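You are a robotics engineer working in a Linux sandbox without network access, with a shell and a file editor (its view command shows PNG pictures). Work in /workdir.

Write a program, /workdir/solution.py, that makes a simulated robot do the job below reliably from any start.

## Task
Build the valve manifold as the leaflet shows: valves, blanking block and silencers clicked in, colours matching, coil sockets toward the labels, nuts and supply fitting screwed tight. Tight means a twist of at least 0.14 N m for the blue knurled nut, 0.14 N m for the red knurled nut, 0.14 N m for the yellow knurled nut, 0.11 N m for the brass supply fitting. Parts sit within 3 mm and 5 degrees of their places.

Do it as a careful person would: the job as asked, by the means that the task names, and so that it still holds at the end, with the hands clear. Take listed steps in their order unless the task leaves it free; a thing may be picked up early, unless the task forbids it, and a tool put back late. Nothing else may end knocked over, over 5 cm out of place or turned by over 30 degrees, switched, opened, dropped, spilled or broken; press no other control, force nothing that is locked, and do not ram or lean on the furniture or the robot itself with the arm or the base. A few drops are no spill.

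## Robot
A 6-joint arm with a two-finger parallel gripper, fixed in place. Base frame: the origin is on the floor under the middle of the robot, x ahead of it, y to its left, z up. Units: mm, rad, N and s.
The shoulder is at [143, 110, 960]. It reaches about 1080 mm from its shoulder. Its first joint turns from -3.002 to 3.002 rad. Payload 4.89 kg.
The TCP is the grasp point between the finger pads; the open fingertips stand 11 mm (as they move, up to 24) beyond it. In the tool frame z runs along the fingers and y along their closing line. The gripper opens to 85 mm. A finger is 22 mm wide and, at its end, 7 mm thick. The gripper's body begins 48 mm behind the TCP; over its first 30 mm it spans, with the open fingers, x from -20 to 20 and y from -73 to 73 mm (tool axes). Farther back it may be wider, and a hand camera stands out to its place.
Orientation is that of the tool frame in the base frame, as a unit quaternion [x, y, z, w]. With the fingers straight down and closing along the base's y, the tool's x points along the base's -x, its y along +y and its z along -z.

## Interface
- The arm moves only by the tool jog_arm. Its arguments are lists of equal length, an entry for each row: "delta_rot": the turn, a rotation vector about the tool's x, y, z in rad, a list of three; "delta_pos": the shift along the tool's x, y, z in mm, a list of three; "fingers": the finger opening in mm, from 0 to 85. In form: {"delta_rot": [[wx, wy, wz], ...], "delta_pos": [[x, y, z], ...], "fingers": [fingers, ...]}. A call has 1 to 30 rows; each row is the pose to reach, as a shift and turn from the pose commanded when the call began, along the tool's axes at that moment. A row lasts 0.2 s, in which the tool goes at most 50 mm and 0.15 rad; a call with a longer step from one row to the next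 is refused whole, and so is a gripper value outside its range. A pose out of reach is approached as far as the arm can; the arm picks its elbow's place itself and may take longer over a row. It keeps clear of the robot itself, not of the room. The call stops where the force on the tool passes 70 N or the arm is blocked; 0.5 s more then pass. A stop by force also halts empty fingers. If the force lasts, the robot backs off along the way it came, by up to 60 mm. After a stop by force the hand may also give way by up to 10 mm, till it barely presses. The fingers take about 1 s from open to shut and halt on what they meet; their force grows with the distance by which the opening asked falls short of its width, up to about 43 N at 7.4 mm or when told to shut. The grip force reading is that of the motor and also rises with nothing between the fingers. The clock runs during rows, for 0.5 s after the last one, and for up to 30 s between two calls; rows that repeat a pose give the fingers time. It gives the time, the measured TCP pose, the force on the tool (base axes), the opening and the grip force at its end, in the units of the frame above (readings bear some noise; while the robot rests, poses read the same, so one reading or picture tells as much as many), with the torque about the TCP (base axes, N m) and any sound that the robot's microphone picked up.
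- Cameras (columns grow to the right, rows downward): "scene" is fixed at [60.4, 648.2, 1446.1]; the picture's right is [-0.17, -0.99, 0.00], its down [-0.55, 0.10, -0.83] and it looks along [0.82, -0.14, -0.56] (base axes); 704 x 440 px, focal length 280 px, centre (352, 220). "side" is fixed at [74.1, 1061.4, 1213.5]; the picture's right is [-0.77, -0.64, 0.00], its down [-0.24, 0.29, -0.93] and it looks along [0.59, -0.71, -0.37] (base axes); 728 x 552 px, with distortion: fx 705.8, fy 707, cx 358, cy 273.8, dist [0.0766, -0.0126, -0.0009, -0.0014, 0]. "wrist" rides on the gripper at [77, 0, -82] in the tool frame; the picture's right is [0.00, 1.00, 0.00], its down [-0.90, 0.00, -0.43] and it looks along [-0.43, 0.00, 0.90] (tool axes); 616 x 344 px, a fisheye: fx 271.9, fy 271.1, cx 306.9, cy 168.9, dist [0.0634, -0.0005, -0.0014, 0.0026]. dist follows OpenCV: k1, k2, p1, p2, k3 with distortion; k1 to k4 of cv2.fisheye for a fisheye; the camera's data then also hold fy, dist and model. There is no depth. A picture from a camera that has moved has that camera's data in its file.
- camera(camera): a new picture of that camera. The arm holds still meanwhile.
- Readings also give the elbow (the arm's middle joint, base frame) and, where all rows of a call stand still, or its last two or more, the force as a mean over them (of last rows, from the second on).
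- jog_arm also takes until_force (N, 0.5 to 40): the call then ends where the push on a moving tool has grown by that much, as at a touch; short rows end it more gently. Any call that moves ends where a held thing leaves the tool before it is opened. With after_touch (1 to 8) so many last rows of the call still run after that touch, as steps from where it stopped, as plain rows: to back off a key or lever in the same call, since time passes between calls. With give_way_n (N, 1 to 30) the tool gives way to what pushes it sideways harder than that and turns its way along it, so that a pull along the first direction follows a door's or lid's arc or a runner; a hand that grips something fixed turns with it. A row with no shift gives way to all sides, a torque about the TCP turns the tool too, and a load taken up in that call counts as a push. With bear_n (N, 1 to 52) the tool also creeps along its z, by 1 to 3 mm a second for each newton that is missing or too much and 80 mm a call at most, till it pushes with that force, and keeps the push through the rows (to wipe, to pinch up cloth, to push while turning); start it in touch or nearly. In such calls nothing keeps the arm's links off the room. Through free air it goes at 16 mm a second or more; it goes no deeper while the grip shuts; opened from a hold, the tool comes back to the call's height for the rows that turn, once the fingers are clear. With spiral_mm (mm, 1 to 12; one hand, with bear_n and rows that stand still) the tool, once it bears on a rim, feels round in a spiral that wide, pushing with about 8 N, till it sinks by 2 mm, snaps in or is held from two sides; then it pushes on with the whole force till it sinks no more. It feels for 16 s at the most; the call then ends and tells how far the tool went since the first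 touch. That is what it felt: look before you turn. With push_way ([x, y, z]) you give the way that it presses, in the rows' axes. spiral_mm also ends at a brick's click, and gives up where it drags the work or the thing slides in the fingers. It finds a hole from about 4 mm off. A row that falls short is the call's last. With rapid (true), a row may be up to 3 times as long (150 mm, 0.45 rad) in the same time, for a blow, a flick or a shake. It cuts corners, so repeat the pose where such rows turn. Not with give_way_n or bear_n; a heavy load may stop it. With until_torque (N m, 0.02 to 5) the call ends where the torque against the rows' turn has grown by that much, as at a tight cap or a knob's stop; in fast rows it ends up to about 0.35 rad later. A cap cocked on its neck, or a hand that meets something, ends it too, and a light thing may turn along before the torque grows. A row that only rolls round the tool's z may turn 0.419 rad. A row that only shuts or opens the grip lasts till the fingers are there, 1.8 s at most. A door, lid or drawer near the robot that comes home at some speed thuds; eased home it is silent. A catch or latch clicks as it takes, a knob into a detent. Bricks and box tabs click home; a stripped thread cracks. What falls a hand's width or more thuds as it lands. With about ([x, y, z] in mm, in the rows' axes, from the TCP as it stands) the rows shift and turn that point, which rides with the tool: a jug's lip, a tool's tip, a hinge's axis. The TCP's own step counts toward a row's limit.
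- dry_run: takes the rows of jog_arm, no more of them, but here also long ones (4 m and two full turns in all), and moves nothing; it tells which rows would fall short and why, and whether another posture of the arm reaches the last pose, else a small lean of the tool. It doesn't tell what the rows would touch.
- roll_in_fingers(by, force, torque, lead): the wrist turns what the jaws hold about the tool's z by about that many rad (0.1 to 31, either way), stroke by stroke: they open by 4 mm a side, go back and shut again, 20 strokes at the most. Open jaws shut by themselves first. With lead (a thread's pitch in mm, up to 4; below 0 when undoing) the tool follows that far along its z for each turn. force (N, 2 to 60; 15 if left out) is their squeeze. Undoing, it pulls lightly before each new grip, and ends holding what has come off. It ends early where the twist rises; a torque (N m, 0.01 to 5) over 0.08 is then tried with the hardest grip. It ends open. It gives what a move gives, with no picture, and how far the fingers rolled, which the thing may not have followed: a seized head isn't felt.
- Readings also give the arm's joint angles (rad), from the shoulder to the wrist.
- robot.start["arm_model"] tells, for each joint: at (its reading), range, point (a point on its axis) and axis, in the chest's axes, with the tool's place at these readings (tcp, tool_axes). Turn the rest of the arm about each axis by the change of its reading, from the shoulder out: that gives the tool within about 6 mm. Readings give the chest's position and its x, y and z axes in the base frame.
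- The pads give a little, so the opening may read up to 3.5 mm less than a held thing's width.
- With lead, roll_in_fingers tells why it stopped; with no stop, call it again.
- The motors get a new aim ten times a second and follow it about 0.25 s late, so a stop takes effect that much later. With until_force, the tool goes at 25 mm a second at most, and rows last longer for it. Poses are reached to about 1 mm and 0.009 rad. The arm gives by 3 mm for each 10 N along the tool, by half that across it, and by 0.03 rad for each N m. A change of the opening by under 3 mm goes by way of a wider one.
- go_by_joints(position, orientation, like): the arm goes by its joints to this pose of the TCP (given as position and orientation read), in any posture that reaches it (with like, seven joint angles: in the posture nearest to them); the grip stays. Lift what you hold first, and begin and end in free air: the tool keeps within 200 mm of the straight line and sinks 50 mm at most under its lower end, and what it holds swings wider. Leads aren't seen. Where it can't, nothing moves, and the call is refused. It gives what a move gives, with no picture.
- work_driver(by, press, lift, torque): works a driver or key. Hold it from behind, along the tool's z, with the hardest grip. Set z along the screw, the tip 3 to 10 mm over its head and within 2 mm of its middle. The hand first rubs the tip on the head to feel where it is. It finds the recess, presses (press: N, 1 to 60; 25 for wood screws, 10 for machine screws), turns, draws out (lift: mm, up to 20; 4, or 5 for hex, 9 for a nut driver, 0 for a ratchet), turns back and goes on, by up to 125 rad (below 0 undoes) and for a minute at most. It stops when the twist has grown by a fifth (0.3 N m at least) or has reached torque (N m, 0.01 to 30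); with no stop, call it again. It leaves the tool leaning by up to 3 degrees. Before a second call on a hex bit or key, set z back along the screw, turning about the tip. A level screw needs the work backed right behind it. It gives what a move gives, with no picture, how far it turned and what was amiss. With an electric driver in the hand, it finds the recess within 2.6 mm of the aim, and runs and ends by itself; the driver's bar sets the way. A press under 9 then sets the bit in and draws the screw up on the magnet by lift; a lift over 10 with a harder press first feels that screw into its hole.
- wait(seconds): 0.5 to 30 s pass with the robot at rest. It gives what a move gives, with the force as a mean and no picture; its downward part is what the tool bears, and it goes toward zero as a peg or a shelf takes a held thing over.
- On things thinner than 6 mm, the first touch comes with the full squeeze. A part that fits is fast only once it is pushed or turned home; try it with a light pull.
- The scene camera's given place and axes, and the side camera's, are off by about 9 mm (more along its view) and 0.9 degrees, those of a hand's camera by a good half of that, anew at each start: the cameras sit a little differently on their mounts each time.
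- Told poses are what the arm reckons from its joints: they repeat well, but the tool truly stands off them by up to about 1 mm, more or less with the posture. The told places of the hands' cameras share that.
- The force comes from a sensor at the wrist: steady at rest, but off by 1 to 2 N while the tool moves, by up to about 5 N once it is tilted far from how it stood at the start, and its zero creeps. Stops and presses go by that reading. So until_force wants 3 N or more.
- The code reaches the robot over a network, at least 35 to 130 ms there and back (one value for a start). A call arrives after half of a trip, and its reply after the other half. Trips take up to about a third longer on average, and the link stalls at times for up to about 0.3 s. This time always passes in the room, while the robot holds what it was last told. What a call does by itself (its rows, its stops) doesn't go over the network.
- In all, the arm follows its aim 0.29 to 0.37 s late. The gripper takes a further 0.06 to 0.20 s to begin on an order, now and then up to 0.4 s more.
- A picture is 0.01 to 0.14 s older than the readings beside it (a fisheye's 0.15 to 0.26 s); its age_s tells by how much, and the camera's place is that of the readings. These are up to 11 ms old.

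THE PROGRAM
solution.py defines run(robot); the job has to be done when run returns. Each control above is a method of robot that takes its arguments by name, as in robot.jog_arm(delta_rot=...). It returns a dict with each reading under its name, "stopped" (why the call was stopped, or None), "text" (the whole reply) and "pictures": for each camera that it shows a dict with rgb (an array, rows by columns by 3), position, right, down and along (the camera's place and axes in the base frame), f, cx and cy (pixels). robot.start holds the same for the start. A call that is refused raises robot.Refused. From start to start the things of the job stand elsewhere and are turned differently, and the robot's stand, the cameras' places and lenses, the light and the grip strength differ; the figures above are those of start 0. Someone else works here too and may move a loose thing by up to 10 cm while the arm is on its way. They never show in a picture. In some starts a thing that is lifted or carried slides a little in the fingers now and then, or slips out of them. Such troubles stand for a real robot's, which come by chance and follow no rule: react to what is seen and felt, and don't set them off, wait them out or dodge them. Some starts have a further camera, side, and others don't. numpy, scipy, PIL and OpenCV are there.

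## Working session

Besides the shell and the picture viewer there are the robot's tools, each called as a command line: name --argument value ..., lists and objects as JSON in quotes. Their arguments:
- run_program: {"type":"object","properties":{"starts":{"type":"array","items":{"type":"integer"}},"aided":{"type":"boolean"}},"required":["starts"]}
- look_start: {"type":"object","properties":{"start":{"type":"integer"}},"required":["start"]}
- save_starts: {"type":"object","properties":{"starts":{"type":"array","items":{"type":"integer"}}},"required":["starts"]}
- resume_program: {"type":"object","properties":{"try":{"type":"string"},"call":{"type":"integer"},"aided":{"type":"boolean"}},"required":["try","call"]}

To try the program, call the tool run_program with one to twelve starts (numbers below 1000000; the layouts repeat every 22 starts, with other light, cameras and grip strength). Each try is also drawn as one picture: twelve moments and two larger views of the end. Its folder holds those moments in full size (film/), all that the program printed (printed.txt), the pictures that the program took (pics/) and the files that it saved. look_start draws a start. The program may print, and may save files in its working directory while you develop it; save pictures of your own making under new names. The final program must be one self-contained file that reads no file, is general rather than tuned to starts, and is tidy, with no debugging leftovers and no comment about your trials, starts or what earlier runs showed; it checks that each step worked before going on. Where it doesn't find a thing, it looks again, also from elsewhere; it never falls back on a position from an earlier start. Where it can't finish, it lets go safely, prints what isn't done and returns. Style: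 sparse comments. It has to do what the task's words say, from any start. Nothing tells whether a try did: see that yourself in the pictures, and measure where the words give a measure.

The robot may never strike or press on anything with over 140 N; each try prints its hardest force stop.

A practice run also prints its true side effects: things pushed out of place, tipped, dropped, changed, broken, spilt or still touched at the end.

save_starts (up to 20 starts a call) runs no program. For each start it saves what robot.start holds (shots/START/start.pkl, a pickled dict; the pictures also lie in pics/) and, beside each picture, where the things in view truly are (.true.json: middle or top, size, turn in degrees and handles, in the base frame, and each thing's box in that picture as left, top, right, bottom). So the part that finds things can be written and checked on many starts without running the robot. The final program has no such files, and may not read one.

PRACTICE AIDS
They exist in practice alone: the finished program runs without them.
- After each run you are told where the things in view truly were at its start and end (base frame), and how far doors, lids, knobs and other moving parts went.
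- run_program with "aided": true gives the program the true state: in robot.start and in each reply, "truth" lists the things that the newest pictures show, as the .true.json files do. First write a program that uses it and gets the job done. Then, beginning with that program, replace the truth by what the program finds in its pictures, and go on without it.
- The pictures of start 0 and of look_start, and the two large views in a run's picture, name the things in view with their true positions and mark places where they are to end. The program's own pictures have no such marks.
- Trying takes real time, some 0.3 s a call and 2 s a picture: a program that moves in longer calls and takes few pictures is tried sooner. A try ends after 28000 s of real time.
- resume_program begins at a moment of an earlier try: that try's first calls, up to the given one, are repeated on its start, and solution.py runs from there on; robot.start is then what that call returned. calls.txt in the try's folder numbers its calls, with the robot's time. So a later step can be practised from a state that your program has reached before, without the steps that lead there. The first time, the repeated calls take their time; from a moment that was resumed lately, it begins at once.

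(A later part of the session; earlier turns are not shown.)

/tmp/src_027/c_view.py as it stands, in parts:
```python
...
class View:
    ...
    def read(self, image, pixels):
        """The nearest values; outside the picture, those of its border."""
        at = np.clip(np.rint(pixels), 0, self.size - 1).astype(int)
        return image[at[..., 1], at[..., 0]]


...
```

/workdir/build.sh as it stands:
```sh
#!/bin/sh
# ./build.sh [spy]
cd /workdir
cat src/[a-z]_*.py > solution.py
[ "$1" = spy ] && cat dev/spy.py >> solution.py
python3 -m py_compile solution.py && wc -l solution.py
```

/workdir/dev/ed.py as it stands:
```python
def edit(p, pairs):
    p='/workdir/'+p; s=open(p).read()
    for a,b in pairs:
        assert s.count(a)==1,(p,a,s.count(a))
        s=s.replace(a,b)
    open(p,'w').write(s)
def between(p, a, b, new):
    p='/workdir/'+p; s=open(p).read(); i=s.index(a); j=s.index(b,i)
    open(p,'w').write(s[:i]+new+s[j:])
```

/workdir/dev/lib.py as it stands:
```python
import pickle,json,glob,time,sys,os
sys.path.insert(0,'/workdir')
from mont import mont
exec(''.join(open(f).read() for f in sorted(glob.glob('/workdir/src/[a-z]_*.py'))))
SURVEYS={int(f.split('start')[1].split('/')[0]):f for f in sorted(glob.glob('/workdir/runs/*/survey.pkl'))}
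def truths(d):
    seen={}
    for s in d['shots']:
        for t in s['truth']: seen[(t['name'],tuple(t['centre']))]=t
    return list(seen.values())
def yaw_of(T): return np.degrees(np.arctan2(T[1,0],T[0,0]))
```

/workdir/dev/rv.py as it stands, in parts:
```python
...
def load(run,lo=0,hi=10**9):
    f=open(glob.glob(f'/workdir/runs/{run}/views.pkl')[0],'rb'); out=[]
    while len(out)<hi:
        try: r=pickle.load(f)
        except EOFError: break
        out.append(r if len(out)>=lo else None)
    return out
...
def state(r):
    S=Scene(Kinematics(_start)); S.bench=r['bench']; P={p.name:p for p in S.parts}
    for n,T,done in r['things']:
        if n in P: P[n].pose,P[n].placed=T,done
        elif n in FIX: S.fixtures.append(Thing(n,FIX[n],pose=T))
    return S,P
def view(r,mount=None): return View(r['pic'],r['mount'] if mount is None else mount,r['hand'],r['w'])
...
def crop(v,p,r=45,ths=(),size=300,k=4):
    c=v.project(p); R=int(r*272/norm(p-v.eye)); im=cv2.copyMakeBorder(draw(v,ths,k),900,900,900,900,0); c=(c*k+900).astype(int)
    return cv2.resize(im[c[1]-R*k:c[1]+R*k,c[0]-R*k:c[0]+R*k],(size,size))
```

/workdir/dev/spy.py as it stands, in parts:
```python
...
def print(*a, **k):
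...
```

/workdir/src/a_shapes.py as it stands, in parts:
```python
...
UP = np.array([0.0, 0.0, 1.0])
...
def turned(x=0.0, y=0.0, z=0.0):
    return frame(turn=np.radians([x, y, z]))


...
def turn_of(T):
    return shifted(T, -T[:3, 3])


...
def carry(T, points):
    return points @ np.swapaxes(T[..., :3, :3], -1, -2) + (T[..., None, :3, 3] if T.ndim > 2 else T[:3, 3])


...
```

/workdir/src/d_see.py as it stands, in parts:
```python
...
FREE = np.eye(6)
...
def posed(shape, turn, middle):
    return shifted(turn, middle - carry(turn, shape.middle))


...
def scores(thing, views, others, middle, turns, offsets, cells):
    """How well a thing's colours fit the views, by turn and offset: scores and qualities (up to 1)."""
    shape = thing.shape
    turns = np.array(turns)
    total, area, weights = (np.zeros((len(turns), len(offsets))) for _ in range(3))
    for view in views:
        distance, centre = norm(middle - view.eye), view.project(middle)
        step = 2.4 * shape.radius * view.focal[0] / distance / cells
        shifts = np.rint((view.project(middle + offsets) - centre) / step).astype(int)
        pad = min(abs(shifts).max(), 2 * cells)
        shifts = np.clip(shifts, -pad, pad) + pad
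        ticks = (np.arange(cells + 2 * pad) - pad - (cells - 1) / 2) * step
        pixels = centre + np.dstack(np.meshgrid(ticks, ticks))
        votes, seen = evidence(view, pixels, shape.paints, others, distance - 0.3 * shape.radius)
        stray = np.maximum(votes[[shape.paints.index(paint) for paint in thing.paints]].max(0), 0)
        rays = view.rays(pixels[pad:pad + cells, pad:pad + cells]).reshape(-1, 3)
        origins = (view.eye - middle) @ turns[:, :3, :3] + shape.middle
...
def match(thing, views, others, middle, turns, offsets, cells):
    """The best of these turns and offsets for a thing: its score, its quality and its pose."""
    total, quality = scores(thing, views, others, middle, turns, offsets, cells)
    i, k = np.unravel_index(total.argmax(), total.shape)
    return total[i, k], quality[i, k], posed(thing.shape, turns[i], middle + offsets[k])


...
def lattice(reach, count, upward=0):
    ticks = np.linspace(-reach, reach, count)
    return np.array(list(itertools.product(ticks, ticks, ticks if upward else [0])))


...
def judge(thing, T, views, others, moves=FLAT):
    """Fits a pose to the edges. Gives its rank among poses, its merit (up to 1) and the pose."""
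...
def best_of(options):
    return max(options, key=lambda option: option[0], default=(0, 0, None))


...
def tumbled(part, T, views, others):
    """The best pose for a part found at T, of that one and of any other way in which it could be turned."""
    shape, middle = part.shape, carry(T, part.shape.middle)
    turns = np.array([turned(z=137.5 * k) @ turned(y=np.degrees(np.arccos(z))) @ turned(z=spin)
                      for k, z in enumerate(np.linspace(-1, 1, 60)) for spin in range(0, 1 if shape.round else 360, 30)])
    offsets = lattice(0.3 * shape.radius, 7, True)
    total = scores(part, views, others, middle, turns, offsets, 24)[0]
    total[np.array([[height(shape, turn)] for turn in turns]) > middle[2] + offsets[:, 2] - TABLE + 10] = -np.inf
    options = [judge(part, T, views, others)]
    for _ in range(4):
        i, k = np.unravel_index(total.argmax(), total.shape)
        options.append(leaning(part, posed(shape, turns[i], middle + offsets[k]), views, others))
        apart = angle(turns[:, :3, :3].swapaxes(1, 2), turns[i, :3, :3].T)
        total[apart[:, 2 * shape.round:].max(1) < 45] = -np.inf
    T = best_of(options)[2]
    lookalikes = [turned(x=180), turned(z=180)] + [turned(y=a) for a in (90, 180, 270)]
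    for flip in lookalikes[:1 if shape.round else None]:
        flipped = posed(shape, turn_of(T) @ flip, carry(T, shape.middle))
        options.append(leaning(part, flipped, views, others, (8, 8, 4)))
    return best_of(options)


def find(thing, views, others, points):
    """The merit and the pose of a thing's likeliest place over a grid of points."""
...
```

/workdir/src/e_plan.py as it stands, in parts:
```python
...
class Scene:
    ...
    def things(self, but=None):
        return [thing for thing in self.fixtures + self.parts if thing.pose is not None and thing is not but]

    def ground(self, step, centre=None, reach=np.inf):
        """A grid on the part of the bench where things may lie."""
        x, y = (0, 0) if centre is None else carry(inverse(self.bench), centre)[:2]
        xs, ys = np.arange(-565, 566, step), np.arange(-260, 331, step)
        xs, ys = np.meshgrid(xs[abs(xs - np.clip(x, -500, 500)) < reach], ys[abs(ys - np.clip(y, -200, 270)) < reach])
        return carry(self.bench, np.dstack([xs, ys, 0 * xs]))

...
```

```bash
cd /workdir; cat src/f_job.py
```

```text
# ---------------------------------------------------------------- the job

# Camera places in the manifold's frame and the ways it faces there.
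SURVEY = [(-420, -20, 300, 0), (-190, -20, 300, 0), (-110, -10, 220, 20), (40, -20, 300, 0),
          (290, -20, 300, 0), (60, -90, 230, 90), (420, -20, 300, 180), (190, -20, 300, 180),
          (110, -30, 220, 160), (-40, -20, 300, 180), (-290, -20, 300, 180), (-60, -70, 230, 90)]
SECOND_SURVEY = [(x, y, 230, 90) for y, way in ((-230, 1), (10, -1)) for x in (-420, -210, 0, 210, 420)[::way]]
FINAL_SURVEY = [(-130, -30, 260, 70), (-10, -40, 260, 90), (110, -30, 260, 110)]
FOUND = 0.2
TORQUE = 0.2
LEAD = 1.25


class Builder:
    def __init__(self, robot):
        self.robot = robot
        self.arm = Arm(robot)
        self.scene = Scene(self.arm.kinematics)
        self.mount = np.zeros(6)
        self.held = None
        self.grip = None
        self.views = []

    # Moving and looking

    def look(self):
        return View(self.arm.picture(), self.mount, self.arm.pose, self.arm.width)

    def travel(self, B, opening=None):
        arm = self.arm
        if self.held:
            edge = carry(self.grip, self.held.shape.edge[::2])
            balls = new_balls = np.vstack([hand_balls(round(arm.width)), np.c_[edge, np.zeros(len(edge))]])
            opening, step = arm.opening, 24
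        else:
            balls, new_balls, step = hand_balls(round(arm.width)), hand_balls(opening), 44
        A = self.scene.way_out(arm.pose, balls, self.held)
        corners = self.scene.route(A, B, balls, new_balls, self.held)
        out = line(arm.pose, A, 8) + [A] if norm(A[:3, 3] - arm.pose[:3, 3]) > 1 else []
        up = out + line(A, corners[0], step / 2.2) + corners[:1]
        across = [T for a, b in zip(corners, corners[1:]) for T in arm.kinematics.arc(a, b, step)]
        across += corners[-1:] * max(1, int(abs(opening - arm.opening) / 12) - len(across))
        arm.follow(up + across + line(corners[-1], B, step / 2.2), [arm.opening] * len(up) + [opening])

    def survey(self, stops):
        bench, views = self.scene.bench, []
        for *eye, heading in stops:
            T = turn_of(bench) @ turned(z=heading) @ HAND_DOWN
            T = shifted(T, carry(bench, np.array(eye)) - T[:3, :3] @ CAMERA_AT)
            try:
                self.travel(self.scene.raised(T, 0), 85)
                views.append(self.look())
            except Failed as trouble:
                print(f'A view was left out: {trouble}.')
        return views

    def get_bearings(self):
        """Finds the manifold, fits the camera's mount on it, and finds everything else on the bench."""
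        arm, scene = self.arm, self.scene
        rough = find_manifold([View(picture) for picture in self.robot.start['pictures'].values()])
        for swing in np.radians([0, 40, -40, 80, -80]):
            if rough is None:
                T = shifted(frame(turn=swing * UP) @ shifted(HAND_DOWN, [520, 0, 0]), 1200 * UP)
                arm.move(scene.raised(arm.pose, 1200))
                arm.follow(arm.kinematics.arc(arm.pose, T, 44))
                rough = find_manifold([self.look()])
        if rough is None:
            raise Failed('the manifold was not found')
        scene.bench = rough
        scene.fixtures = [Thing('not yet seen', Shape([box(1150, 300, 0, 290, MIXED, y=300)], 500), pose=rough)]
        views = self.survey(SURVEY)
        nearer = find_manifold(views)
        self.mount, scene.bench = calibrate(views, rough if nearer is None else nearer)
        for view in views:
            view.remount(self.mount)

        scene.fixtures = [Thing('bench', BENCH, pose=scene.bench), Thing('manifold', MANIFOLD, pose=scene.bench)]
        for thing in (Thing('cream tray', tray(190, 150, CREAM), [CREAM]),
                      Thing('black tray', tray(170, 210, SLATE), [SLATE])):
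            self.locate(thing, views, scene.ground(10))
            scene.fixtures.append(thing)
        leaflet = find_leaflet(views, scene.things(), scene.bench)
        if leaflet is None:
            raise Failed('the leaflet was not found')
        scene.fixtures += [Thing('leaflet', LEAFLET, pose=leaflet),
                           Thing('its prop', LEAFLET_PROP, pose=leaflet @ turned(x=LEAFLET_LEAN)),
                           Thing('white block', Shape([box(160, 40, 0, 18, WHITE)], 6), [WHITE])]
        self.locate(scene.fixtures[-1], views, scene.ground(10))
        self.find_missing(views)

    def locate(self, thing, views, points, closely=False):
        others = self.scene.things(thing)
        merit, T = find(thing, views, others, points)
        if isinstance(thing, Part) and len(views) > 1 and FOUND / 2 < merit < (1 if closely else 1.5 * FOUND):
            _, merit, T = tumbled(thing, T, sights(views, carry(T, thing.shape.middle), 4), others)
        thing.pose = T if merit > FOUND else None
        return merit > FOUND

    def find_missing(self, views, points=None):
        for part in sorted(self.scene.parts, key=lambda part: -part.shape.radius):
            if part.pose is None:
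                self.locate(part, views, self.scene.ground(5) if points is None else points)

    def forget_moved(self, views, but=None):
        """Drops the poses of loose parts that these views should show and don't."""
        for part in self.scene.parts:
            if part.pose is not None and not part.placed and part is not but:
                near = [view for view in sights(views, part.middle, 4) if norm(view.eye - part.middle) < 400]
                if near and match(part, near, self.scene.things(part), part.middle, [turn_of(part.pose)],
                                  lattice(2, 3), 32)[1] < -0.15:
                    part.pose = None

    def look_at(self, part, views):
        self.travel(self.scene.viewpoint(part.middle, views, part), 85)
        return views + [self.look()]

    def rise(self, part, views):
        return on_guide(part, views, self.scene.things(part), self.scene.bench @ part.seat)

    def inspect(self, part):
        """Finds out from near by how a part lies; looks all over the bench if it has gone."""
        scene, taken, stale, surveys = self.scene, [], 0, [SURVEY, SECOND_SURVEY, SURVEY]
        seat = scene.bench @ part.seat
        for _ in range(8):
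            while part.pose is None:
                if not surveys:
                    raise Missing(f'the {part.name} was not found')
                all_round = self.survey(surveys.pop(0))
                self.forget_moved(all_round)
                self.find_missing(all_round)
            place = part.middle
            taken = self.look_at(part, taken if taken[stale:] else self.look_at(part, taken))
            views = self.views = taken[stale:]
            if part.carried and norm(place[:2] - seat[:2, 3]) < 50 and (up := self.rise(part, views)) is not None:
                part.pose = shifted(seat, up * UP)
                if part.shape.disc and is_upended(part, views, scene.things(part)):
                    part.pose = part.pose @ part.shape.upended
                part.placed = part.thread > 0 and part.pose[2, 2] > 0
                return
            around = scene.ground(4, place, 150)
            if not self.locate(part, views, around, closely=True):
                self.locate(part, views[-1:], around)
                stale = len(taken)
            elif norm(part.middle - place) > 25:
                stale = len(taken)
            elif abs(part.pose[2, :3]).max() > 0.9999 or len(views) > 2:
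                self.forget_moved(views, part)
                self.find_missing(views, around)
                return
        raise Missing(f'the {part.name} could not be made out')

    # Handling

    def clear_of(self, part, T, opening):
        """The pose drawn back along the fingers till the hand is above the part."""
        top = max(carry(part.pose, part.shape.edge)[:, 2].max(), level(self.scene.things(), part.middle))
        return T @ frame(UP * max(top + 12 - lowest(T, hand_balls(opening)), 0) / T[2, 2])

    def take(self, part, plan):
        arm, others = self.arm, self.scene.things(part)
        part.grabs.append(part.pose @ plan.grasp)
        self.travel(self.clear_of(part, part.grabs[-1], plan.opening), plan.opening)
        view = self.look()
        if not is_unmoved(part, view, others):
            raise Failed(f'the {part.name} is not where it was')
        part.pose = judge(part, part.pose, self.views + [view], others)[2]
        T = part.pose @ plan.grasp
        above = self.clear_of(part, T, plan.opening)
        arm.align(above)
        if arm.feel(T, 4, 4) and norm(arm.pose[:3, 3] - T[:3, 3]) > 2:
            arm.move(above)
            raise Failed(f'the fingers met something on their way to the {part.name}')
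        arm.grip(*np.arange(plan.width - SQUEEZE, plan.opening - 3, 3.5)[::-1])
        if abs(arm.width - plan.width) > SQUEEZE / 2:
            print('   width', arm.width, arm.reading['finger_force'], arm.reading['ft_force'], (arm.pose[:3, 3] - T[:3, 3]).round(1))
            arm.grip(plan.opening)
            arm.move(above)
            raise Failed(f'the fingers missed the {part.name}')
        grip = inverse(plan.grasp)
        off = carry(inverse(arm.pose), part.middle) - carry(grip, part.shape.middle)
        self.held, self.grip, arm.holds = part, shifted(grip, off * [1, 0, 1]), arm.width
        part.carried, part.hint = True, np.zeros(3)
        if norm(part.pose[:2, 3] - (self.scene.bench @ part.seat)[:2, 3]) < 6 and self.holds_fast():
            self.let_go(10)
            part.placed = True
            self.draw_back(part)
            raise Failed(f'the {part.name} is already fast')

    def holds_fast(self):
        """Draws the held part gently upward. If it does not follow, the hand goes back."""
        T = self.arm.pose
        fast = self.arm.feel(shifted(T, 8 * UP), 4, 0.5)
        if fast:
            self.arm.move(T, 2)
        return fast

    def let_go(self, spare):
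        arm, part = self.arm, self.held
        part.pose, opening = arm.pose @ self.grip, min(round(arm.width + spare), 85)
        self.held, arm.holds = None, 0
        arm.grip(*np.arange(arm.width + 0.5, opening - 3, 3.5), opening)

    def draw_back(self, part):
        self.arm.move(self.clear_of(part, self.arm.pose, round(self.arm.width)), 12)

    def put_down(self, target):
        arm, part = self.arm, self.held
        T = target @ inverse(self.grip)
        self.travel(shifted(T, 14 * UP))
        if not arm.feel(shifted(T, 4 * UP), 4, 2):
            arm.feel(shifted(T, -8 * UP), 4, 0.7)
        self.let_go(14)
        self.draw_back(part)
        part.pose, part.hint = target, target[:3, 2] * part.shape.disc
        part.spots.append(part.middle)

    def move_aside(self, part, plan, depth=0):
        if plan.blockers:
            if depth > 1:
                raise Failed(f'the {part.name} is hemmed in')
            self.inspect(plan.blockers[0])
            return self.move_aside(plan.blockers[0], self.scene.plan_move(plan.blockers[0]), depth + 1)
        self.take(part, plan)
        self.put_down(plan.target)

    def insert(self, part, seat):
        """Pushes the held part on to its guide, as far as it goes without turning."""
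        arm, stroke = self.arm, part.entry - part.thread
        T = shifted(seat @ inverse(self.grip), UP * part.thread)

        def short():
            return arm.pose[2, 3] - T[2, 3]

        def press(force):
            arm.feel(shifted(arm.pose, -UP * (max(short(), 0) + 6 + force / 2)), force, 1.3)
            print('   press', force, (arm.pose[:3, 3] - T[:3, 3]).round(1), arm.sounds.split(), bool(arm.reading['stopped']))

        self.travel(shifted(T, UP * (stroke + 14)))
        arm.align(shifted(T, UP * (stroke + 4)))
        arm.grip(arm.width - 2 * SQUEEZE - 1)
        arm.sounds = ''
        press(5)
        if 'snap' not in arm.sounds and short() > 1.5:
            arm.jog([arm.pose] * 3, bear_n=10, spiral_mm=3, push_way=(-arm.pose[2, :3]).tolist())
            print('   spiral', (arm.pose[:3, 3] - T[:3, 3]).round(1), arm.sounds.split(), (arm.reading['stopped'] or '')[17:30], arm.reading['ft_force'], arm.width)
            press(6)
        if part.clicks and 'snap' not in arm.sounds:
            press(16)
        seated = 'snap' in arm.sounds if part.clicks else -2.5 < short() < stroke / 2 + 0.5
        if not seated and not self.holds_fast():
            raise Failed(f'the {part.name} did not go in')

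    def hover(self, point, opening):
        """Brings the upright hand to 10 mm above what stands at a point."""
        point = point * [1, 1, 0] + UP * (level(self.scene.things(), point) + 10 + fingertip(0))
        T = self.scene.overhead(point, self.arm.pose)
        self.travel(T, opening)
        self.arm.align(T)
        return T

    def tighten(self, part):
        """Screws down a part that rests on its thread. Tells whether it got tight."""
        arm, seat = self.arm, carry(self.scene.bench, part.seat[:3, 3])
        grasp = seat + UP * (part.shape.middle[2] - 4.5 + fingertip(2 * part.shape.high[0]))
        up = min(part.pose[2, 3] - seat[2], part.thread)
        self.hover(seat, 32)
        for _ in range(14):
            if up < -4 or arm.feel(self.scene.overhead(grasp + UP * max(up, 2), arm.pose), 5, 2):
                return False
            stopped = arm.call('roll_in_fingers', by=31, force=15, lead=LEAD, torque=TORQUE)
            up -= LEAD * arm.reading['fingers rolled'] / (2 * np.pi)
            print('   roll', arm.reading['fingers rolled'], stopped, arm.pose[:3, 3].round(1), arm.reading.get('heard'))
            arm.grip(32)
            # A valve that jumps out of its catch is told as a thing that has come off.
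            if stopped and 'come off' not in stopped:
                return 'torque asked for' in stopped
        return False

    def press_home(self, part):
        """Presses on a placed part's top, so that a catch under it takes again. Tells whether it is down."""
        arm = self.arm
        _, crown, _, _ = max(part.shape.bodies, key=lambda body: body[1][2] + body[2][2])
        T = self.hover(carry(part.pose, crown), 0)
        for _ in range(3):
            arm.sounds = ''
            arm.feel(shifted(T, -24 * UP), 12, 1.5)
            depth = T[2, 3] - arm.pose[2, 3]
            arm.move(T, 4)
            print('   home', part.name, round(10 - depth, 1), arm.sounds.split())
            if 'pop' not in arm.sounds:
                return abs(depth - 10) < 2
        return False

    def is_home(self, part, views):
        """Whether a part is seen in its seat; in doubt, from two more sides."""
        for again in range(3):
            views = self.look_at(part, views) if again else views
            up = self.rise(part, views)
            if up is not None and up < 2.5:
                return True
        return False

    def bring(self, part):
        """Puts a part on its guide, or else moves something so that this can be done next."""
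        self.inspect(part)
        if part.placed:
            return
        plan = self.scene.plan_fitting(part)
        if plan is None or plan.blockers:
            self.move_aside(part, plan or self.scene.plan_move(part))
        else:
            self.take(part, plan)
            self.insert(part, plan.target)
            self.let_go(10)
            part.pose, part.placed = shifted(self.scene.bench @ part.seat, UP * part.thread), True
            self.draw_back(part)

    def finish(self, part):
        """Tightens a placed part if it has a thread, and checks that it is home."""
        fast = not part.thread or self.tighten(part)
        if part.thread:
            self.draw_back(part)
        part.pose = self.scene.bench @ part.seat
        if fast and part.thread and 'pop' in self.arm.sounds:
            fast = self.press_home(part)
        part.placed = part.done = fast and self.is_home(part, [self.look()])
        if not part.done:
            raise Failed(f'the {part.name} is not home')

    def recover(self):
        """Frees the hand after a step that failed: on a free spot, or else just where it is."""
        arm, part = self.arm, self.held
        if arm.holds:
            part.pose = arm.pose @ self.grip
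            rest = max(part.rests, key=lambda rest: rest[2, :3] @ part.pose[2, :3])
            target = self.scene.spot(part, rest, inverse(self.grip), round(arm.width))
            with contextlib.suppress(Failed):
                if target is not None:
                    self.put_down(target)
        if arm.holds:
            arm.feel(shifted(arm.pose, UP * (TABLE - arm.pose[2, 3])), 4, 2)
            self.let_go(6)
            self.draw_back(part)
        elif self.held:
            self.held, part.pose = None, arm.pose @ self.grip
            part.pose = shifted(part.pose, UP * (TABLE + 15 - part.middle[2]))
            arm.call('wait', seconds=2)

    def install(self, part):
        for _ in range(16):
            if self.arm.knocks > 1:
                raise Failed('the hand met something unseen twice')
            try:
                self.recover()
                if not part.placed:
                    self.bring(part)
                if part.placed:
                    self.finish(part)
                    return
            except Missing:
                raise
            except Failed as trouble:
                print(f'Trying again: {trouble}.')
        raise Failed(f'gave up on the {part.name}')

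    def check_all(self):
        down = [not part.clicks or self.press_home(part) for part in self.scene.parts]
        views = self.survey(FINAL_SURVEY)
        for part, is_down in zip(self.scene.parts, down):
            part.done = is_down and self.is_home(part, views)

    def withdraw(self):
        """Sets down what the hand still holds, and lifts it clear."""
        arm, scene = self.arm, self.scene
        with contextlib.suppress(Failed):
            self.recover()
        with contextlib.suppress(Failed):
            if arm.pose[2, 3] < TABLE + 200 and scene.bench is not None:
                arm.move(scene.way_out(arm.pose, hand_balls(round(arm.width)), None))
                arm.move(scene.raised(arm.pose, TABLE + 200))


def run(robot):
    builder = Builder(robot)
    try:
        builder.get_bearings()
        for part in builder.scene.parts:
            builder.install(part)
        builder.check_all()
    except Failed as trouble:
        print(f'Stopped: {trouble}.')
    builder.withdraw()
    undone = [part.name for part in builder.scene.parts if not part.done]
    print('Not done: ' + ', '.join(undone) + '.' if undone else 'The manifold is built.')
```

```bash
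cd /workdir; cat dev/t43.py; cat dev/rv.py; cat dev/t24.py
```

```text
exec(open('/workdir/dev/rv.py').read())
R=load('033_start28',72,84)
for ids in ((72,73),(72,73,74),(76,77),(76,77,78),(80,81),(80,81,82)):
    S,P=state(R[ids[-1]]); p=P['coil for the yellow valve']; V=[view(R[i]) for i in ids]; o=S.things(p)
    m,T=find(p,V,o,S.ground(4,p.middle,150)); d=lambda T:(carry(T,p.shape.middle).round(1),np.degrees(np.arctan2(T[1,0],T[0,0])).round(),T[:3,2].round(2))
    t0=time.time(); r,m2,T2=tumbled(p,T,V,o); print(ids,'find',round(m,2),d(T),'tumbled',round(r,3),round(m2,2),d(T2),round(time.time()-t0,1))
# replay helpers for runs/*/views.pkl
exec(open('/workdir/dev/lib.py').read())
np.set_printoptions(legacy='1.25',suppress=True,precision=2,linewidth=200)
def load(run,lo=0,hi=10**9):
    f=open(glob.glob(f'/workdir/runs/{run}/views.pkl')[0],'rb'); out=[]
    while len(out)<hi:
        try: r=pickle.load(f)
        except EOFError: break
        out.append(r if len(out)>=lo else None)
    return out
FIX={'bench':BENCH,'manifold':MANIFOLD,'cream tray':tray(190,150,CREAM),'black tray':tray(170,210,SLATE),'white block':Shape([box(160,40,0,18,WHITE)],6),'leaflet':LEAFLET,'its prop':LEAFLET_PROP}
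_start=pickle.load(open('/workdir/shots/0/start.pkl','rb'))
def state(r):
    S=Scene(Kinematics(_start)); S.bench=r['bench']; P={p.name:p for p in S.parts}
    for n,T,done in r['things']:
        if n in P: P[n].pose,P[n].placed=T,done
        elif n in FIX: S.fixtures.append(Thing(n,FIX[n],pose=T))
    return S,P
def view(r,mount=None): return View(r['pic'],r['mount'] if mount is None else mount,r['hand'],r['w'])
def draw(v,ths,k=2):
    im=cv2.resize(v.rgb[...,::-1],None,fx=k,fy=k,interpolation=cv2.INTER_CUBIC)
    for t in ths:
        if t.pose is None or t.shape in (BENCH,LEAFLET_PROP): continue
        p=carry(t.pose,t.shape.outline(carry(inverse(t.pose),v.eye))[0])
        for q in v.project(p): cv2.circle(im,tuple(np.clip(np.rint((q+.5)*k-.5),-9,9999).astype(int).tolist()),1 if k>2 else 0,(255,0,255),-1)
    return im
def crop(v,p,r=45,ths=(),size=300,k=4):
    c=v.project(p); R=int(r*272/norm(p-v.eye)); im=cv2.copyMakeBorder(draw(v,ths,k),900,900,900,900,0); c=(c*k+900).astype(int)
    return cv2.resize(im[c[1]-R*k:c[1]+R*k,c[0]-R*k:c[0]+R*k],(size,size))
# regression of close inspection against truth: t24.py RUN [-fp]
exec(open('/workdir/dev/rv.py').read())
KEY={'fitting':'supply','valve':'air valve','blanking':'blanking','silencer':'silencer','coil':'solenoid','nut':'knurled'}
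def key(part):
    w=part.name.split(); k='solenoid' if w[0]=='coil' else 'blanking' if w[0]=='blanking' else KEY[w[-1]]
    return w[0]+' '+k if k in('air valve','knurled') else k
def tilt_of(T): return angle(T[:3,2],UP)
for run in [a for a in sys.argv[1:] if a[0]!='-']:
  R=load(run)
  for i,r in enumerate(R):
    if r['tag']=='inspect' and (i+1==len(R) or R[i+1]['tag']!='inspect') and R[i-1]['tag']=='inspect':
        S,P=state(r); part=next(p for p,d in zip(S.parts,r['done']) if not d)
        if part.pose is None: continue
        views=[view(R[k]) for k in (i-1,i)]
        B=Builder.__new__(Builder); B.scene=S; place=part.middle; oth=S.things(part)
        c=[t for t in r['truth'] if key(part) in t['name']]
        if not c: continue
        t=min(c,key=lambda t:norm(t['centre']-place))
        pts=S.ground(4,place,150)
        if '-fp' in sys.argv:
            # hide the real part behind a known box
            S.fixtures.append(Thing('x',Shape([box(*[2.2*part.shape.radius]*2,0,2*part.shape.radius,MIXED)],50),pose=frame([*t['centre'][:2],TABLE]))); oth=S.things(part)
        m0,T0=find(part,views,oth,pts); t0=time.time()
        if T0 is None or m0<0.1: print(run,i,part.name,'none %.2f'%m0) if '-fp' not in sys.argv else 0; continue
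        _,m1,T1=tumbled(part,T0,views,oth); mid=(part.shape.low+part.shape.high)/2
        e=[norm(carry(T,mid)-t['centre']) for T in (T0,T1)]
        sym=lambda a:a
        bad=max(e)>2.5 or max(abs(sym(tilt_of(T))-sym(t['tilt'])) for T in(T0,T1))>0.5
        if bad or '-v' in sys.argv: print(run,i,part.name,'true tilt',t['tilt'],'| %.2f err %.1f tilt %.0f | %.2f err %.1f tilt %.0f  cpu %.1f'%(m0,e[0],tilt_of(T0),m1,e[1],tilt_of(T1),time.time()-t0),flush=True)
```

```bash
cd /workdir; export OMP_NUM_THREADS=1 OPENBLAS_NUM_THREADS=1; cat > dev/t44.py <<'E'
exec(open('/workdir/dev/rv.py').read())
R=load('033_start28',72,84)
d=lambda T:(carry(T,p.shape.middle).round(1),np.degrees(np.arctan2(T[1,0],T[0,0])).round(),T[:3,2].round(2))
ims=[]
for ids in ((72,73),(76,77,78)):
    S,P=state(R[ids[-1]]); p=P['coil for the yellow valve']; V=[view(R[i]) for i in ids]; o=S.things(p)
    print([ (t['centre'],t['yaw'],t['tilt']) for t in R[ids[-1]]['truth'] if 'solenoid' in t['name']])
    m,T=find(p,V,o,S.ground(4,p.middle,150))
    print('find',m,d(T))
    L=leaning
    def leaning2(*a,**k):
        r=L(*a,**k); print('   from',d(a[1]),'->',round(r[0],3),round(r[1],2),d(r[2])); return r
    leaning=leaning2
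    r,m2,T2=tumbled(p,T,V,o); leaning=L
    p.pose=T2
    ims+= [crop(v,p.middle,45,[p],300) for v in V]
cv2.imwrite('/workdir/v/a.png',np.hstack(ims))
E
python3 dev/t44.py
```

```text
[([802.0, 309.0, 816.0], -90.0, 0), ([802.0, 357.0, 816.0], -90.0, 0), ([804.0, 113.0, 757.0], -3.0, 20)]
find 0.33600315835683875 (array([805.5, 116.2, 756.6]), 127.0, array([ 0.98, -0.09, -0.2 ]))
   from (array([805.5, 113.3, 753.7]), 168.0, array([ 0.81, -0.18, -0.56])) -> 0.091 0.32 (array([805.8, 116.1, 756.2]), 130.0, array([ 0.97, -0.11, -0.2 ]))
   from (array([808.5, 116.2, 756.6]), 156.0, array([-0.5 , -0.09, -0.86])) -> 0.073 0.26 (array([808.3, 114. , 754.6]), 176.0, array([-0.64,  0.06, -0.77]))
   from (array([808.5, 116.2, 756.6]), -107.0, array([-0.5 , -0.09, -0.86])) -> 0.058 0.2 (array([809.1, 114.5, 757.8]), -108.0, array([-0.39,  0.01, -0.92]))
   from (array([808.5, 116.2, 756.6]), -87.0, array([-0.94, -0.3 , -0.15])) -> 0.067 0.23 (array([808.1, 116.7, 759.2]), -118.0, array([-0.95, -0.15, -0.26]))
   from (array([805.2, 116.1, 756.6]), 128.0, array([-0.98,  0.07,  0.2 ])) -> 0.04 0.24 (array([807.8, 118.1, 754.4]), -174.0, array([-0.86,  0.43,  0.28]))
   from (array([805.2, 116.1, 756.6]), -52.0, array([ 0.98, -0.07, -0.2 ])) -> 0.013 0.25 (array([810.2, 117.8, 751.7]), 4.0, array([ 0.8 , -0.4 , -0.44]))
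   from (array([805.2, 116.1, 756.6]), 176.0, array([-0.18,  0.23, -0.96])) -> 0.067 0.24 (array([808. , 114.7, 755.1]), 175.0, array([-0.59,  0.17, -0.79]))
   from (array([805.2, 116.1, 756.6]), -52.0, array([-0.98,  0.07,  0.2 ])) -> 0.082 0.29 (array([807.8, 116.3, 755.1]), -32.0, array([-0.89,  0.05,  0.45]))
   from (array([805.2, 116.1, 756.6]), -4.0, array([ 0.18, -0.23,  0.96])) -> 0.08 0.27 (array([806.3, 116.6, 755.6]), -6.0, array([ 0.35, -0.23,  0.91]))
[([802.0, 309.0, 816.0], -90.0, 0), ([802.0, 357.0, 816.0], -90.0, 0), ([804.0, 113.0, 757.0], -8.0, 19)]
find 0.2747251857746524 (array([805.7, 114.9, 754. ]), -8.0, array([0., 0., 1.]))
   from (array([808.7, 114.9, 754. ]), 155.0, array([ 0.9 , -0.42, -0.12])) -> 0.085 0.2 (array([808.5, 116.3, 752. ]), -14.0, array([ 0.88, -0.47,  0.  ]))
   from (array([808.7, 117.8, 760. ]), -163.0, array([-0.66,  0.28, -0.69])) -> 0.091 0.24 (array([807.2, 118.3, 758.6]), -175.0, array([-0.58,  0.37, -0.73]))
   from (array([808.7, 114.9, 754. ]), -15.0, array([-0.97,  0.26,  0.02])) -> 0.129 0.33 (array([805.8, 117.5, 761.3]), -59.0, array([-0.96,  0.07,  0.26]))
   from (array([808.7, 114.9, 754. ]), -7.0, array([-0.68,  0.09,  0.73])) -> 0.1 0.26 (array([807.2, 117.1, 757.7]), -32.0, array([-0.86,  0.03,  0.5 ]))
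   from (array([805.8, 117.5, 761.3]), -59.0, array([ 0.96, -0.07, -0.26])) -> 0.036 0.17 (array([807.3, 121.6, 762.7]), -2.0, array([ 0.86,  0.08, -0.5 ]))
   from (array([805.8, 117.5, 761.3]), 121.0, array([-0.96,  0.07,  0.26])) -> 0.039 0.18 (array([806.8, 121.8, 761.5]), -173.0, array([-0.92,  0.09,  0.37]))
   from (array([805.8, 117.5, 761.3]), -4.0, array([ 0.22, -0.37,  0.9 ])) -> 0.102 0.26 (array([806.4, 117.8, 760.3]), 1.0, array([ 0.46, -0.39,  0.8 ]))
   from (array([805.8, 117.5, 761.3]), 121.0, array([ 0.96, -0.07, -0.26])) -> 0.107 0.28 (array([805.7, 117.8, 761. ]), 103.0, array([ 0.96, -0.22, -0.17]))
   from (array([805.8, 117.5, 761.3]), 176.0, array([-0.22,  0.37, -0.9 ])) -> 0.079 0.2 (array([806.5, 116.7, 760.7]), 178.0, array([-0.49,  0.26, -0.83]))
```

View /workdir/v/a.png

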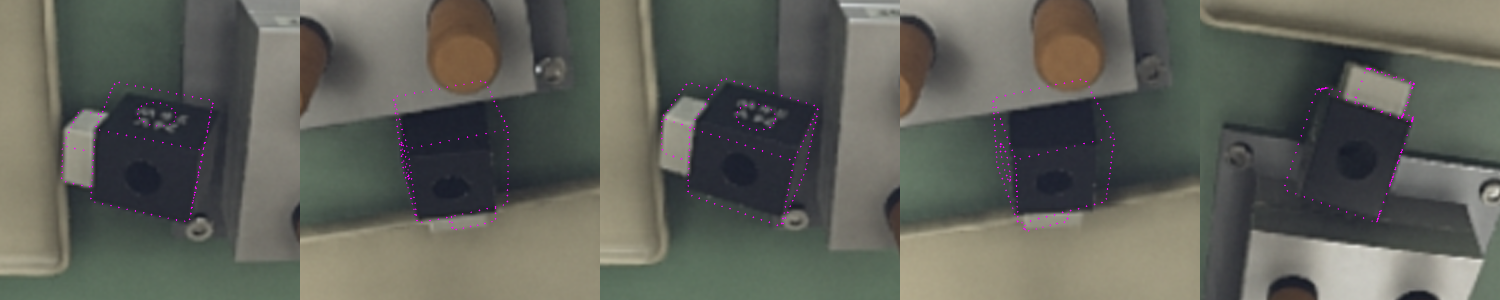

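```bash
cd /workdir; export OMP_NUM_THREADS=1 OPENBLAS_NUM_THREADS=1; cp -r src /tmp/src_before_lean; cat dev/lib.py; python3 - <<'E'
exec(open('/workdir/dev/ed.py').read())
edit('/workdir/src/d_see.py',[("""    shape = thing.shape
    for swing in swings:
        turns = [turned(*a) @ turn_of(T) for a in lattice(swing, 3, True)]
        T = match(thing, views, others, carry(T, shape.middle), turns, lattice(swing / 4 + 1, 5, True), 40)[2]
    rank, merit, T = judge(thing, T, views, others, FREE)
""","""    shape = thing.shape
    guesses = [posed(shape, turned(*a) @ turn_of(T), carry(T, shape.middle) + 2 * UP) for a in lattice(swings[0], 3)]
    for swing in swings:
        turns = [turned(*a) @ turn_of(T) for a in lattice(swing, 3, True)]
        T = match(thing, views, others, carry(T, shape.middle), turns, lattice(swing / 4 + 1, 5, True), 40)[2]
    rank, merit, T = best_of(judge(thing, guess, views, others, FREE) for guess in guesses + [T])
""")])
E
python3 dev/t43.py
```

```text
import pickle,json,glob,time,sys,os
sys.path.insert(0,'/workdir')
from mont import mont
exec(''.join(open(f).read() for f in sorted(glob.glob('/workdir/src/[a-z]_*.py'))))
SURVEYS={int(f.split('start')[1].split('/')[0]):f for f in sorted(glob.glob('/workdir/runs/*/survey.pkl'))}
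def truths(d):
    seen={}
    for s in d['shots']:
        for t in s['truth']: seen[(t['name'],tuple(t['centre']))]=t
    return list(seen.values())
def yaw_of(T): return np.degrees(np.arctan2(T[1,0],T[0,0]))
(72, 73) find 0.34 (array([805.5, 116.2, 756.6]), 127.0, array([ 0.98, -0.09, -0.2 ])) tumbled 0.117 0.35 (array([805.2, 116.1, 756.6]), 128.0, array([ 0.98, -0.07, -0.2 ])) 1.1
(72, 73, 74) find 0.33 (array([805.3, 117.5, 760.5]), 99.0, array([ 0.99, -0.1 , -0.11])) tumbled 0.153 0.32 (array([805.3, 117.4, 760.5]), 99.0, array([ 0.99, -0.1 , -0.11])) 1.6
(76, 77) find 0.4 (array([807.5, 115.6, 756.5]), -68.0, array([-0.99,  0.13,  0.06])) tumbled 0.122 0.4 (array([807.5, 115.7, 756.5]), -68.0, array([-0.99,  0.14,  0.06])) 1.2
(76, 77, 78) find 0.27 (array([805.7, 114.9, 754. ]), -8.0, array([0., 0., 1.])) tumbled 0.129 0.33 (array([805.8, 117.5, 761.3]), -59.0, array([-0.96,  0.07,  0.26])) 1.6
(80, 81) find 0.33 (array([808.1, 116.8, 755.4]), -33.0, array([-0.87,  0.07,  0.48])) tumbled 0.103 0.34 (array([808. , 116.8, 755.4]), -34.0, array([-0.87,  0.08,  0.48])) 1.1
(80, 81, 82) find 0.29 (array([806.4, 117.7, 760.3]), -48.0, array([-0.93,  0.03,  0.36])) tumbled 0.132 0.29 (array([806.1, 117.6, 760.3]), -49.0, array([-0.93,  0.04,  0.36])) 1.5Traceback (most recent call last):
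  File "<stdin>", line 2, in <module>
  File "<string>", line 2, in edit
FileNotFoundError: [Errno 2] No such file or directory: '/workdir//workdir/src/d_see.py'
```

```bash
cd /workdir; export OMP_NUM_THREADS=1 OPENBLAS_NUM_THREADS=1; cat dev/ed.py; python3 - <<'E'
exec(open('/workdir/dev/ed.py').read())
edit('src/d_see.py',[("""    shape = thing.shape
    for swing in swings:
        turns = [turned(*a) @ turn_of(T) for a in lattice(swing, 3, True)]
        T = match(thing, views, others, carry(T, shape.middle), turns, lattice(swing / 4 + 1, 5, True), 40)[2]
    rank, merit, T = judge(thing, T, views, others, FREE)
""","""    shape = thing.shape
    guesses = [posed(shape, turned(*a) @ turn_of(T), carry(T, shape.middle) + 2 * UP) for a in lattice(swings[0], 3)]
    for swing in swings:
        turns = [turned(*a) @ turn_of(T) for a in lattice(swing, 3, True)]
        T = match(thing, views, others, carry(T, shape.middle), turns, lattice(swing / 4 + 1, 5, True), 40)[2]
    rank, merit, T = best_of(judge(thing, guess, views, others, FREE) for guess in guesses + [T])
""")])
E
python3 dev/t43.py
```

```text
def edit(p, pairs):
    p='/workdir/'+p; s=open(p).read()
    for a,b in pairs:
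        assert s.count(a)==1,(p,a,s.count(a))
        s=s.replace(a,b)
    open(p,'w').write(s)
def between(p, a, b, new):
    p='/workdir/'+p; s=open(p).read(); i=s.index(a); j=s.index(b,i)
    open(p,'w').write(s[:i]+new+s[j:])
(72, 73) find 0.47 (array([805.3, 117.7, 758.7]), -3.0, array([-0.05, -0.33,  0.94])) tumbled 0.164 0.48 (array([805.3, 117.7, 758.7]), -3.0, array([-0.05, -0.33,  0.94])) 4.4
(72, 73, 74) find 0.47 (array([805.3, 117.7, 758.6]), -4.0, array([-0.04, -0.33,  0.94])) tumbled 0.232 0.47 (array([805.3, 117.7, 758.6]), -4.0, array([-0.04, -0.33,  0.94])) 6.2
(76, 77) find 0.55 (array([806. , 118.1, 758.4]), -8.0, array([-0.02, -0.32,  0.95])) tumbled 0.167 0.53 (array([806. , 118.1, 758.4]), -8.0, array([-0.02, -0.32,  0.95])) 4.5
(76, 77, 78) find 0.48 (array([805.9, 118.1, 758.6]), -8.0, array([-0.01, -0.32,  0.95])) tumbled 0.224 0.49 (array([805.9, 118.1, 758.6]), -8.0, array([-0.02, -0.32,  0.95])) 6.3
(80, 81) find 0.55 (array([805.8, 118. , 758.3]), -8.0, array([-0.02, -0.31,  0.95])) tumbled 0.17 0.55 (array([805.8, 118. , 758.3]), -8.0, array([-0.02, -0.31,  0.95])) 4.5
(80, 81, 82) find 0.48 (array([805.7, 118. , 758.5]), -8.0, array([-0.01, -0.31,  0.95])) tumbled 0.219 0.48 (array([805.7, 118.1, 758.5]), -8.0, array([-0.01, -0.31,  0.95])) 6.3
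```

```bash
cd /workdir; export OMP_NUM_THREADS=1 OPENBLAS_NUM_THREADS=1; python3 - <<'E'
exec(open('/workdir/dev/ed.py').read())
edit('src/d_see.py',[("""    lookalikes = [turned(x=180), turned(z=180)] + [turned(y=a) for a in (90, 180, 270)]
    for flip in lookalikes[:1 if shape.round else None]:
""","""    for flip in [turned(x=180), turned(y=180), turned(z=180)][:1 if shape.round else 3]:
""")])
E
python3 dev/t43.py | cut -c1-220; ls runs | tail -30; (timeout 500 python3 dev/t24.py 031_start18 033_start28 > /tmp/r1.txt 2>&1 &) ; timeout 500 python3 dev/t24.py 031_start21 033_start33 > /tmp/r2.txt 2>&1; sleep 20; cat /tmp/r1.txt /tmp/r2.txt
```

```text
(72, 73) find 0.47 (array([805.3, 117.7, 758.7]), -3.0, array([-0.05, -0.33,  0.94])) tumbled 0.164 0.48 (array([805.3, 117.7, 758.7]), -3.0, array([-0.05, -0.33,  0.94])) 3.6
(72, 73, 74) find 0.47 (array([805.3, 117.7, 758.6]), -4.0, array([-0.04, -0.33,  0.94])) tumbled 0.232 0.47 (array([805.3, 117.7, 758.6]), -4.0, array([-0.04, -0.33,  0.94])) 5.0
(76, 77) find 0.55 (array([806. , 118.1, 758.4]), -8.0, array([-0.02, -0.32,  0.95])) tumbled 0.167 0.53 (array([806. , 118.1, 758.4]), -8.0, array([-0.02, -0.32,  0.95])) 3.7
(76, 77, 78) find 0.48 (array([805.9, 118.1, 758.6]), -8.0, array([-0.01, -0.32,  0.95])) tumbled 0.224 0.49 (array([805.9, 118.1, 758.6]), -8.0, array([-0.02, -0.32,  0.95])) 4.9
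(80, 81) find 0.55 (array([805.8, 118. , 758.3]), -8.0, array([-0.02, -0.31,  0.95])) tumbled 0.17 0.55 (array([805.8, 118. , 758.3]), -8.0, array([-0.02, -0.31,  0.95])) 3.7
(80, 81, 82) find 0.48 (array([805.7, 118. , 758.5]), -8.0, array([-0.01, -0.31,  0.95])) tumbled 0.219 0.48 (array([805.7, 118.1, 758.5]), -8.0, array([-0.01, -0.31,  0.95])) 5.2
027_start18
027_start3
027_start4
027_start41
027_start6
028_start3
029_start0
030_start1
030_start18
030_start5
030_start7
030_start8
030_start9
031_start12
031_start14
031_start18
031_start21
031_start8
031_start9
032_start17
032_start18
032_start20
032_start21
033_start21
033_start24
033_start25
033_start26
033_start28
033_start33
034_start26
033_start28 51 coil for the blue valve true tilt 11 | 0.51 err 1.2 tilt 13 | 0.51 err 1.3 tilt 13  cpu 3.7
031_start21 55 rear silencer true tilt 91 | 0.53 err 0.3 tilt 90 | 0.53 err 0.3 tilt 90  cpu 2.6
031_start21 58 rear silencer true tilt 91 | 0.56 err 0.7 tilt 90 | 0.56 err 0.7 tilt 90  cpu 2.5
031_start21 62 rear silencer true tilt 91 | 0.53 err 0.4 tilt 90 | 0.54 err 0.4 tilt 90  cpu 2.8
033_start33 70 red nut true tilt 0 | 0.72 err 2.1 tilt 1 | 0.73 err 2.1 tilt 2  cpu 2.6
```

```bash
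cd /workdir; ./build.sh spy
```

```text
1820 solution.py
```

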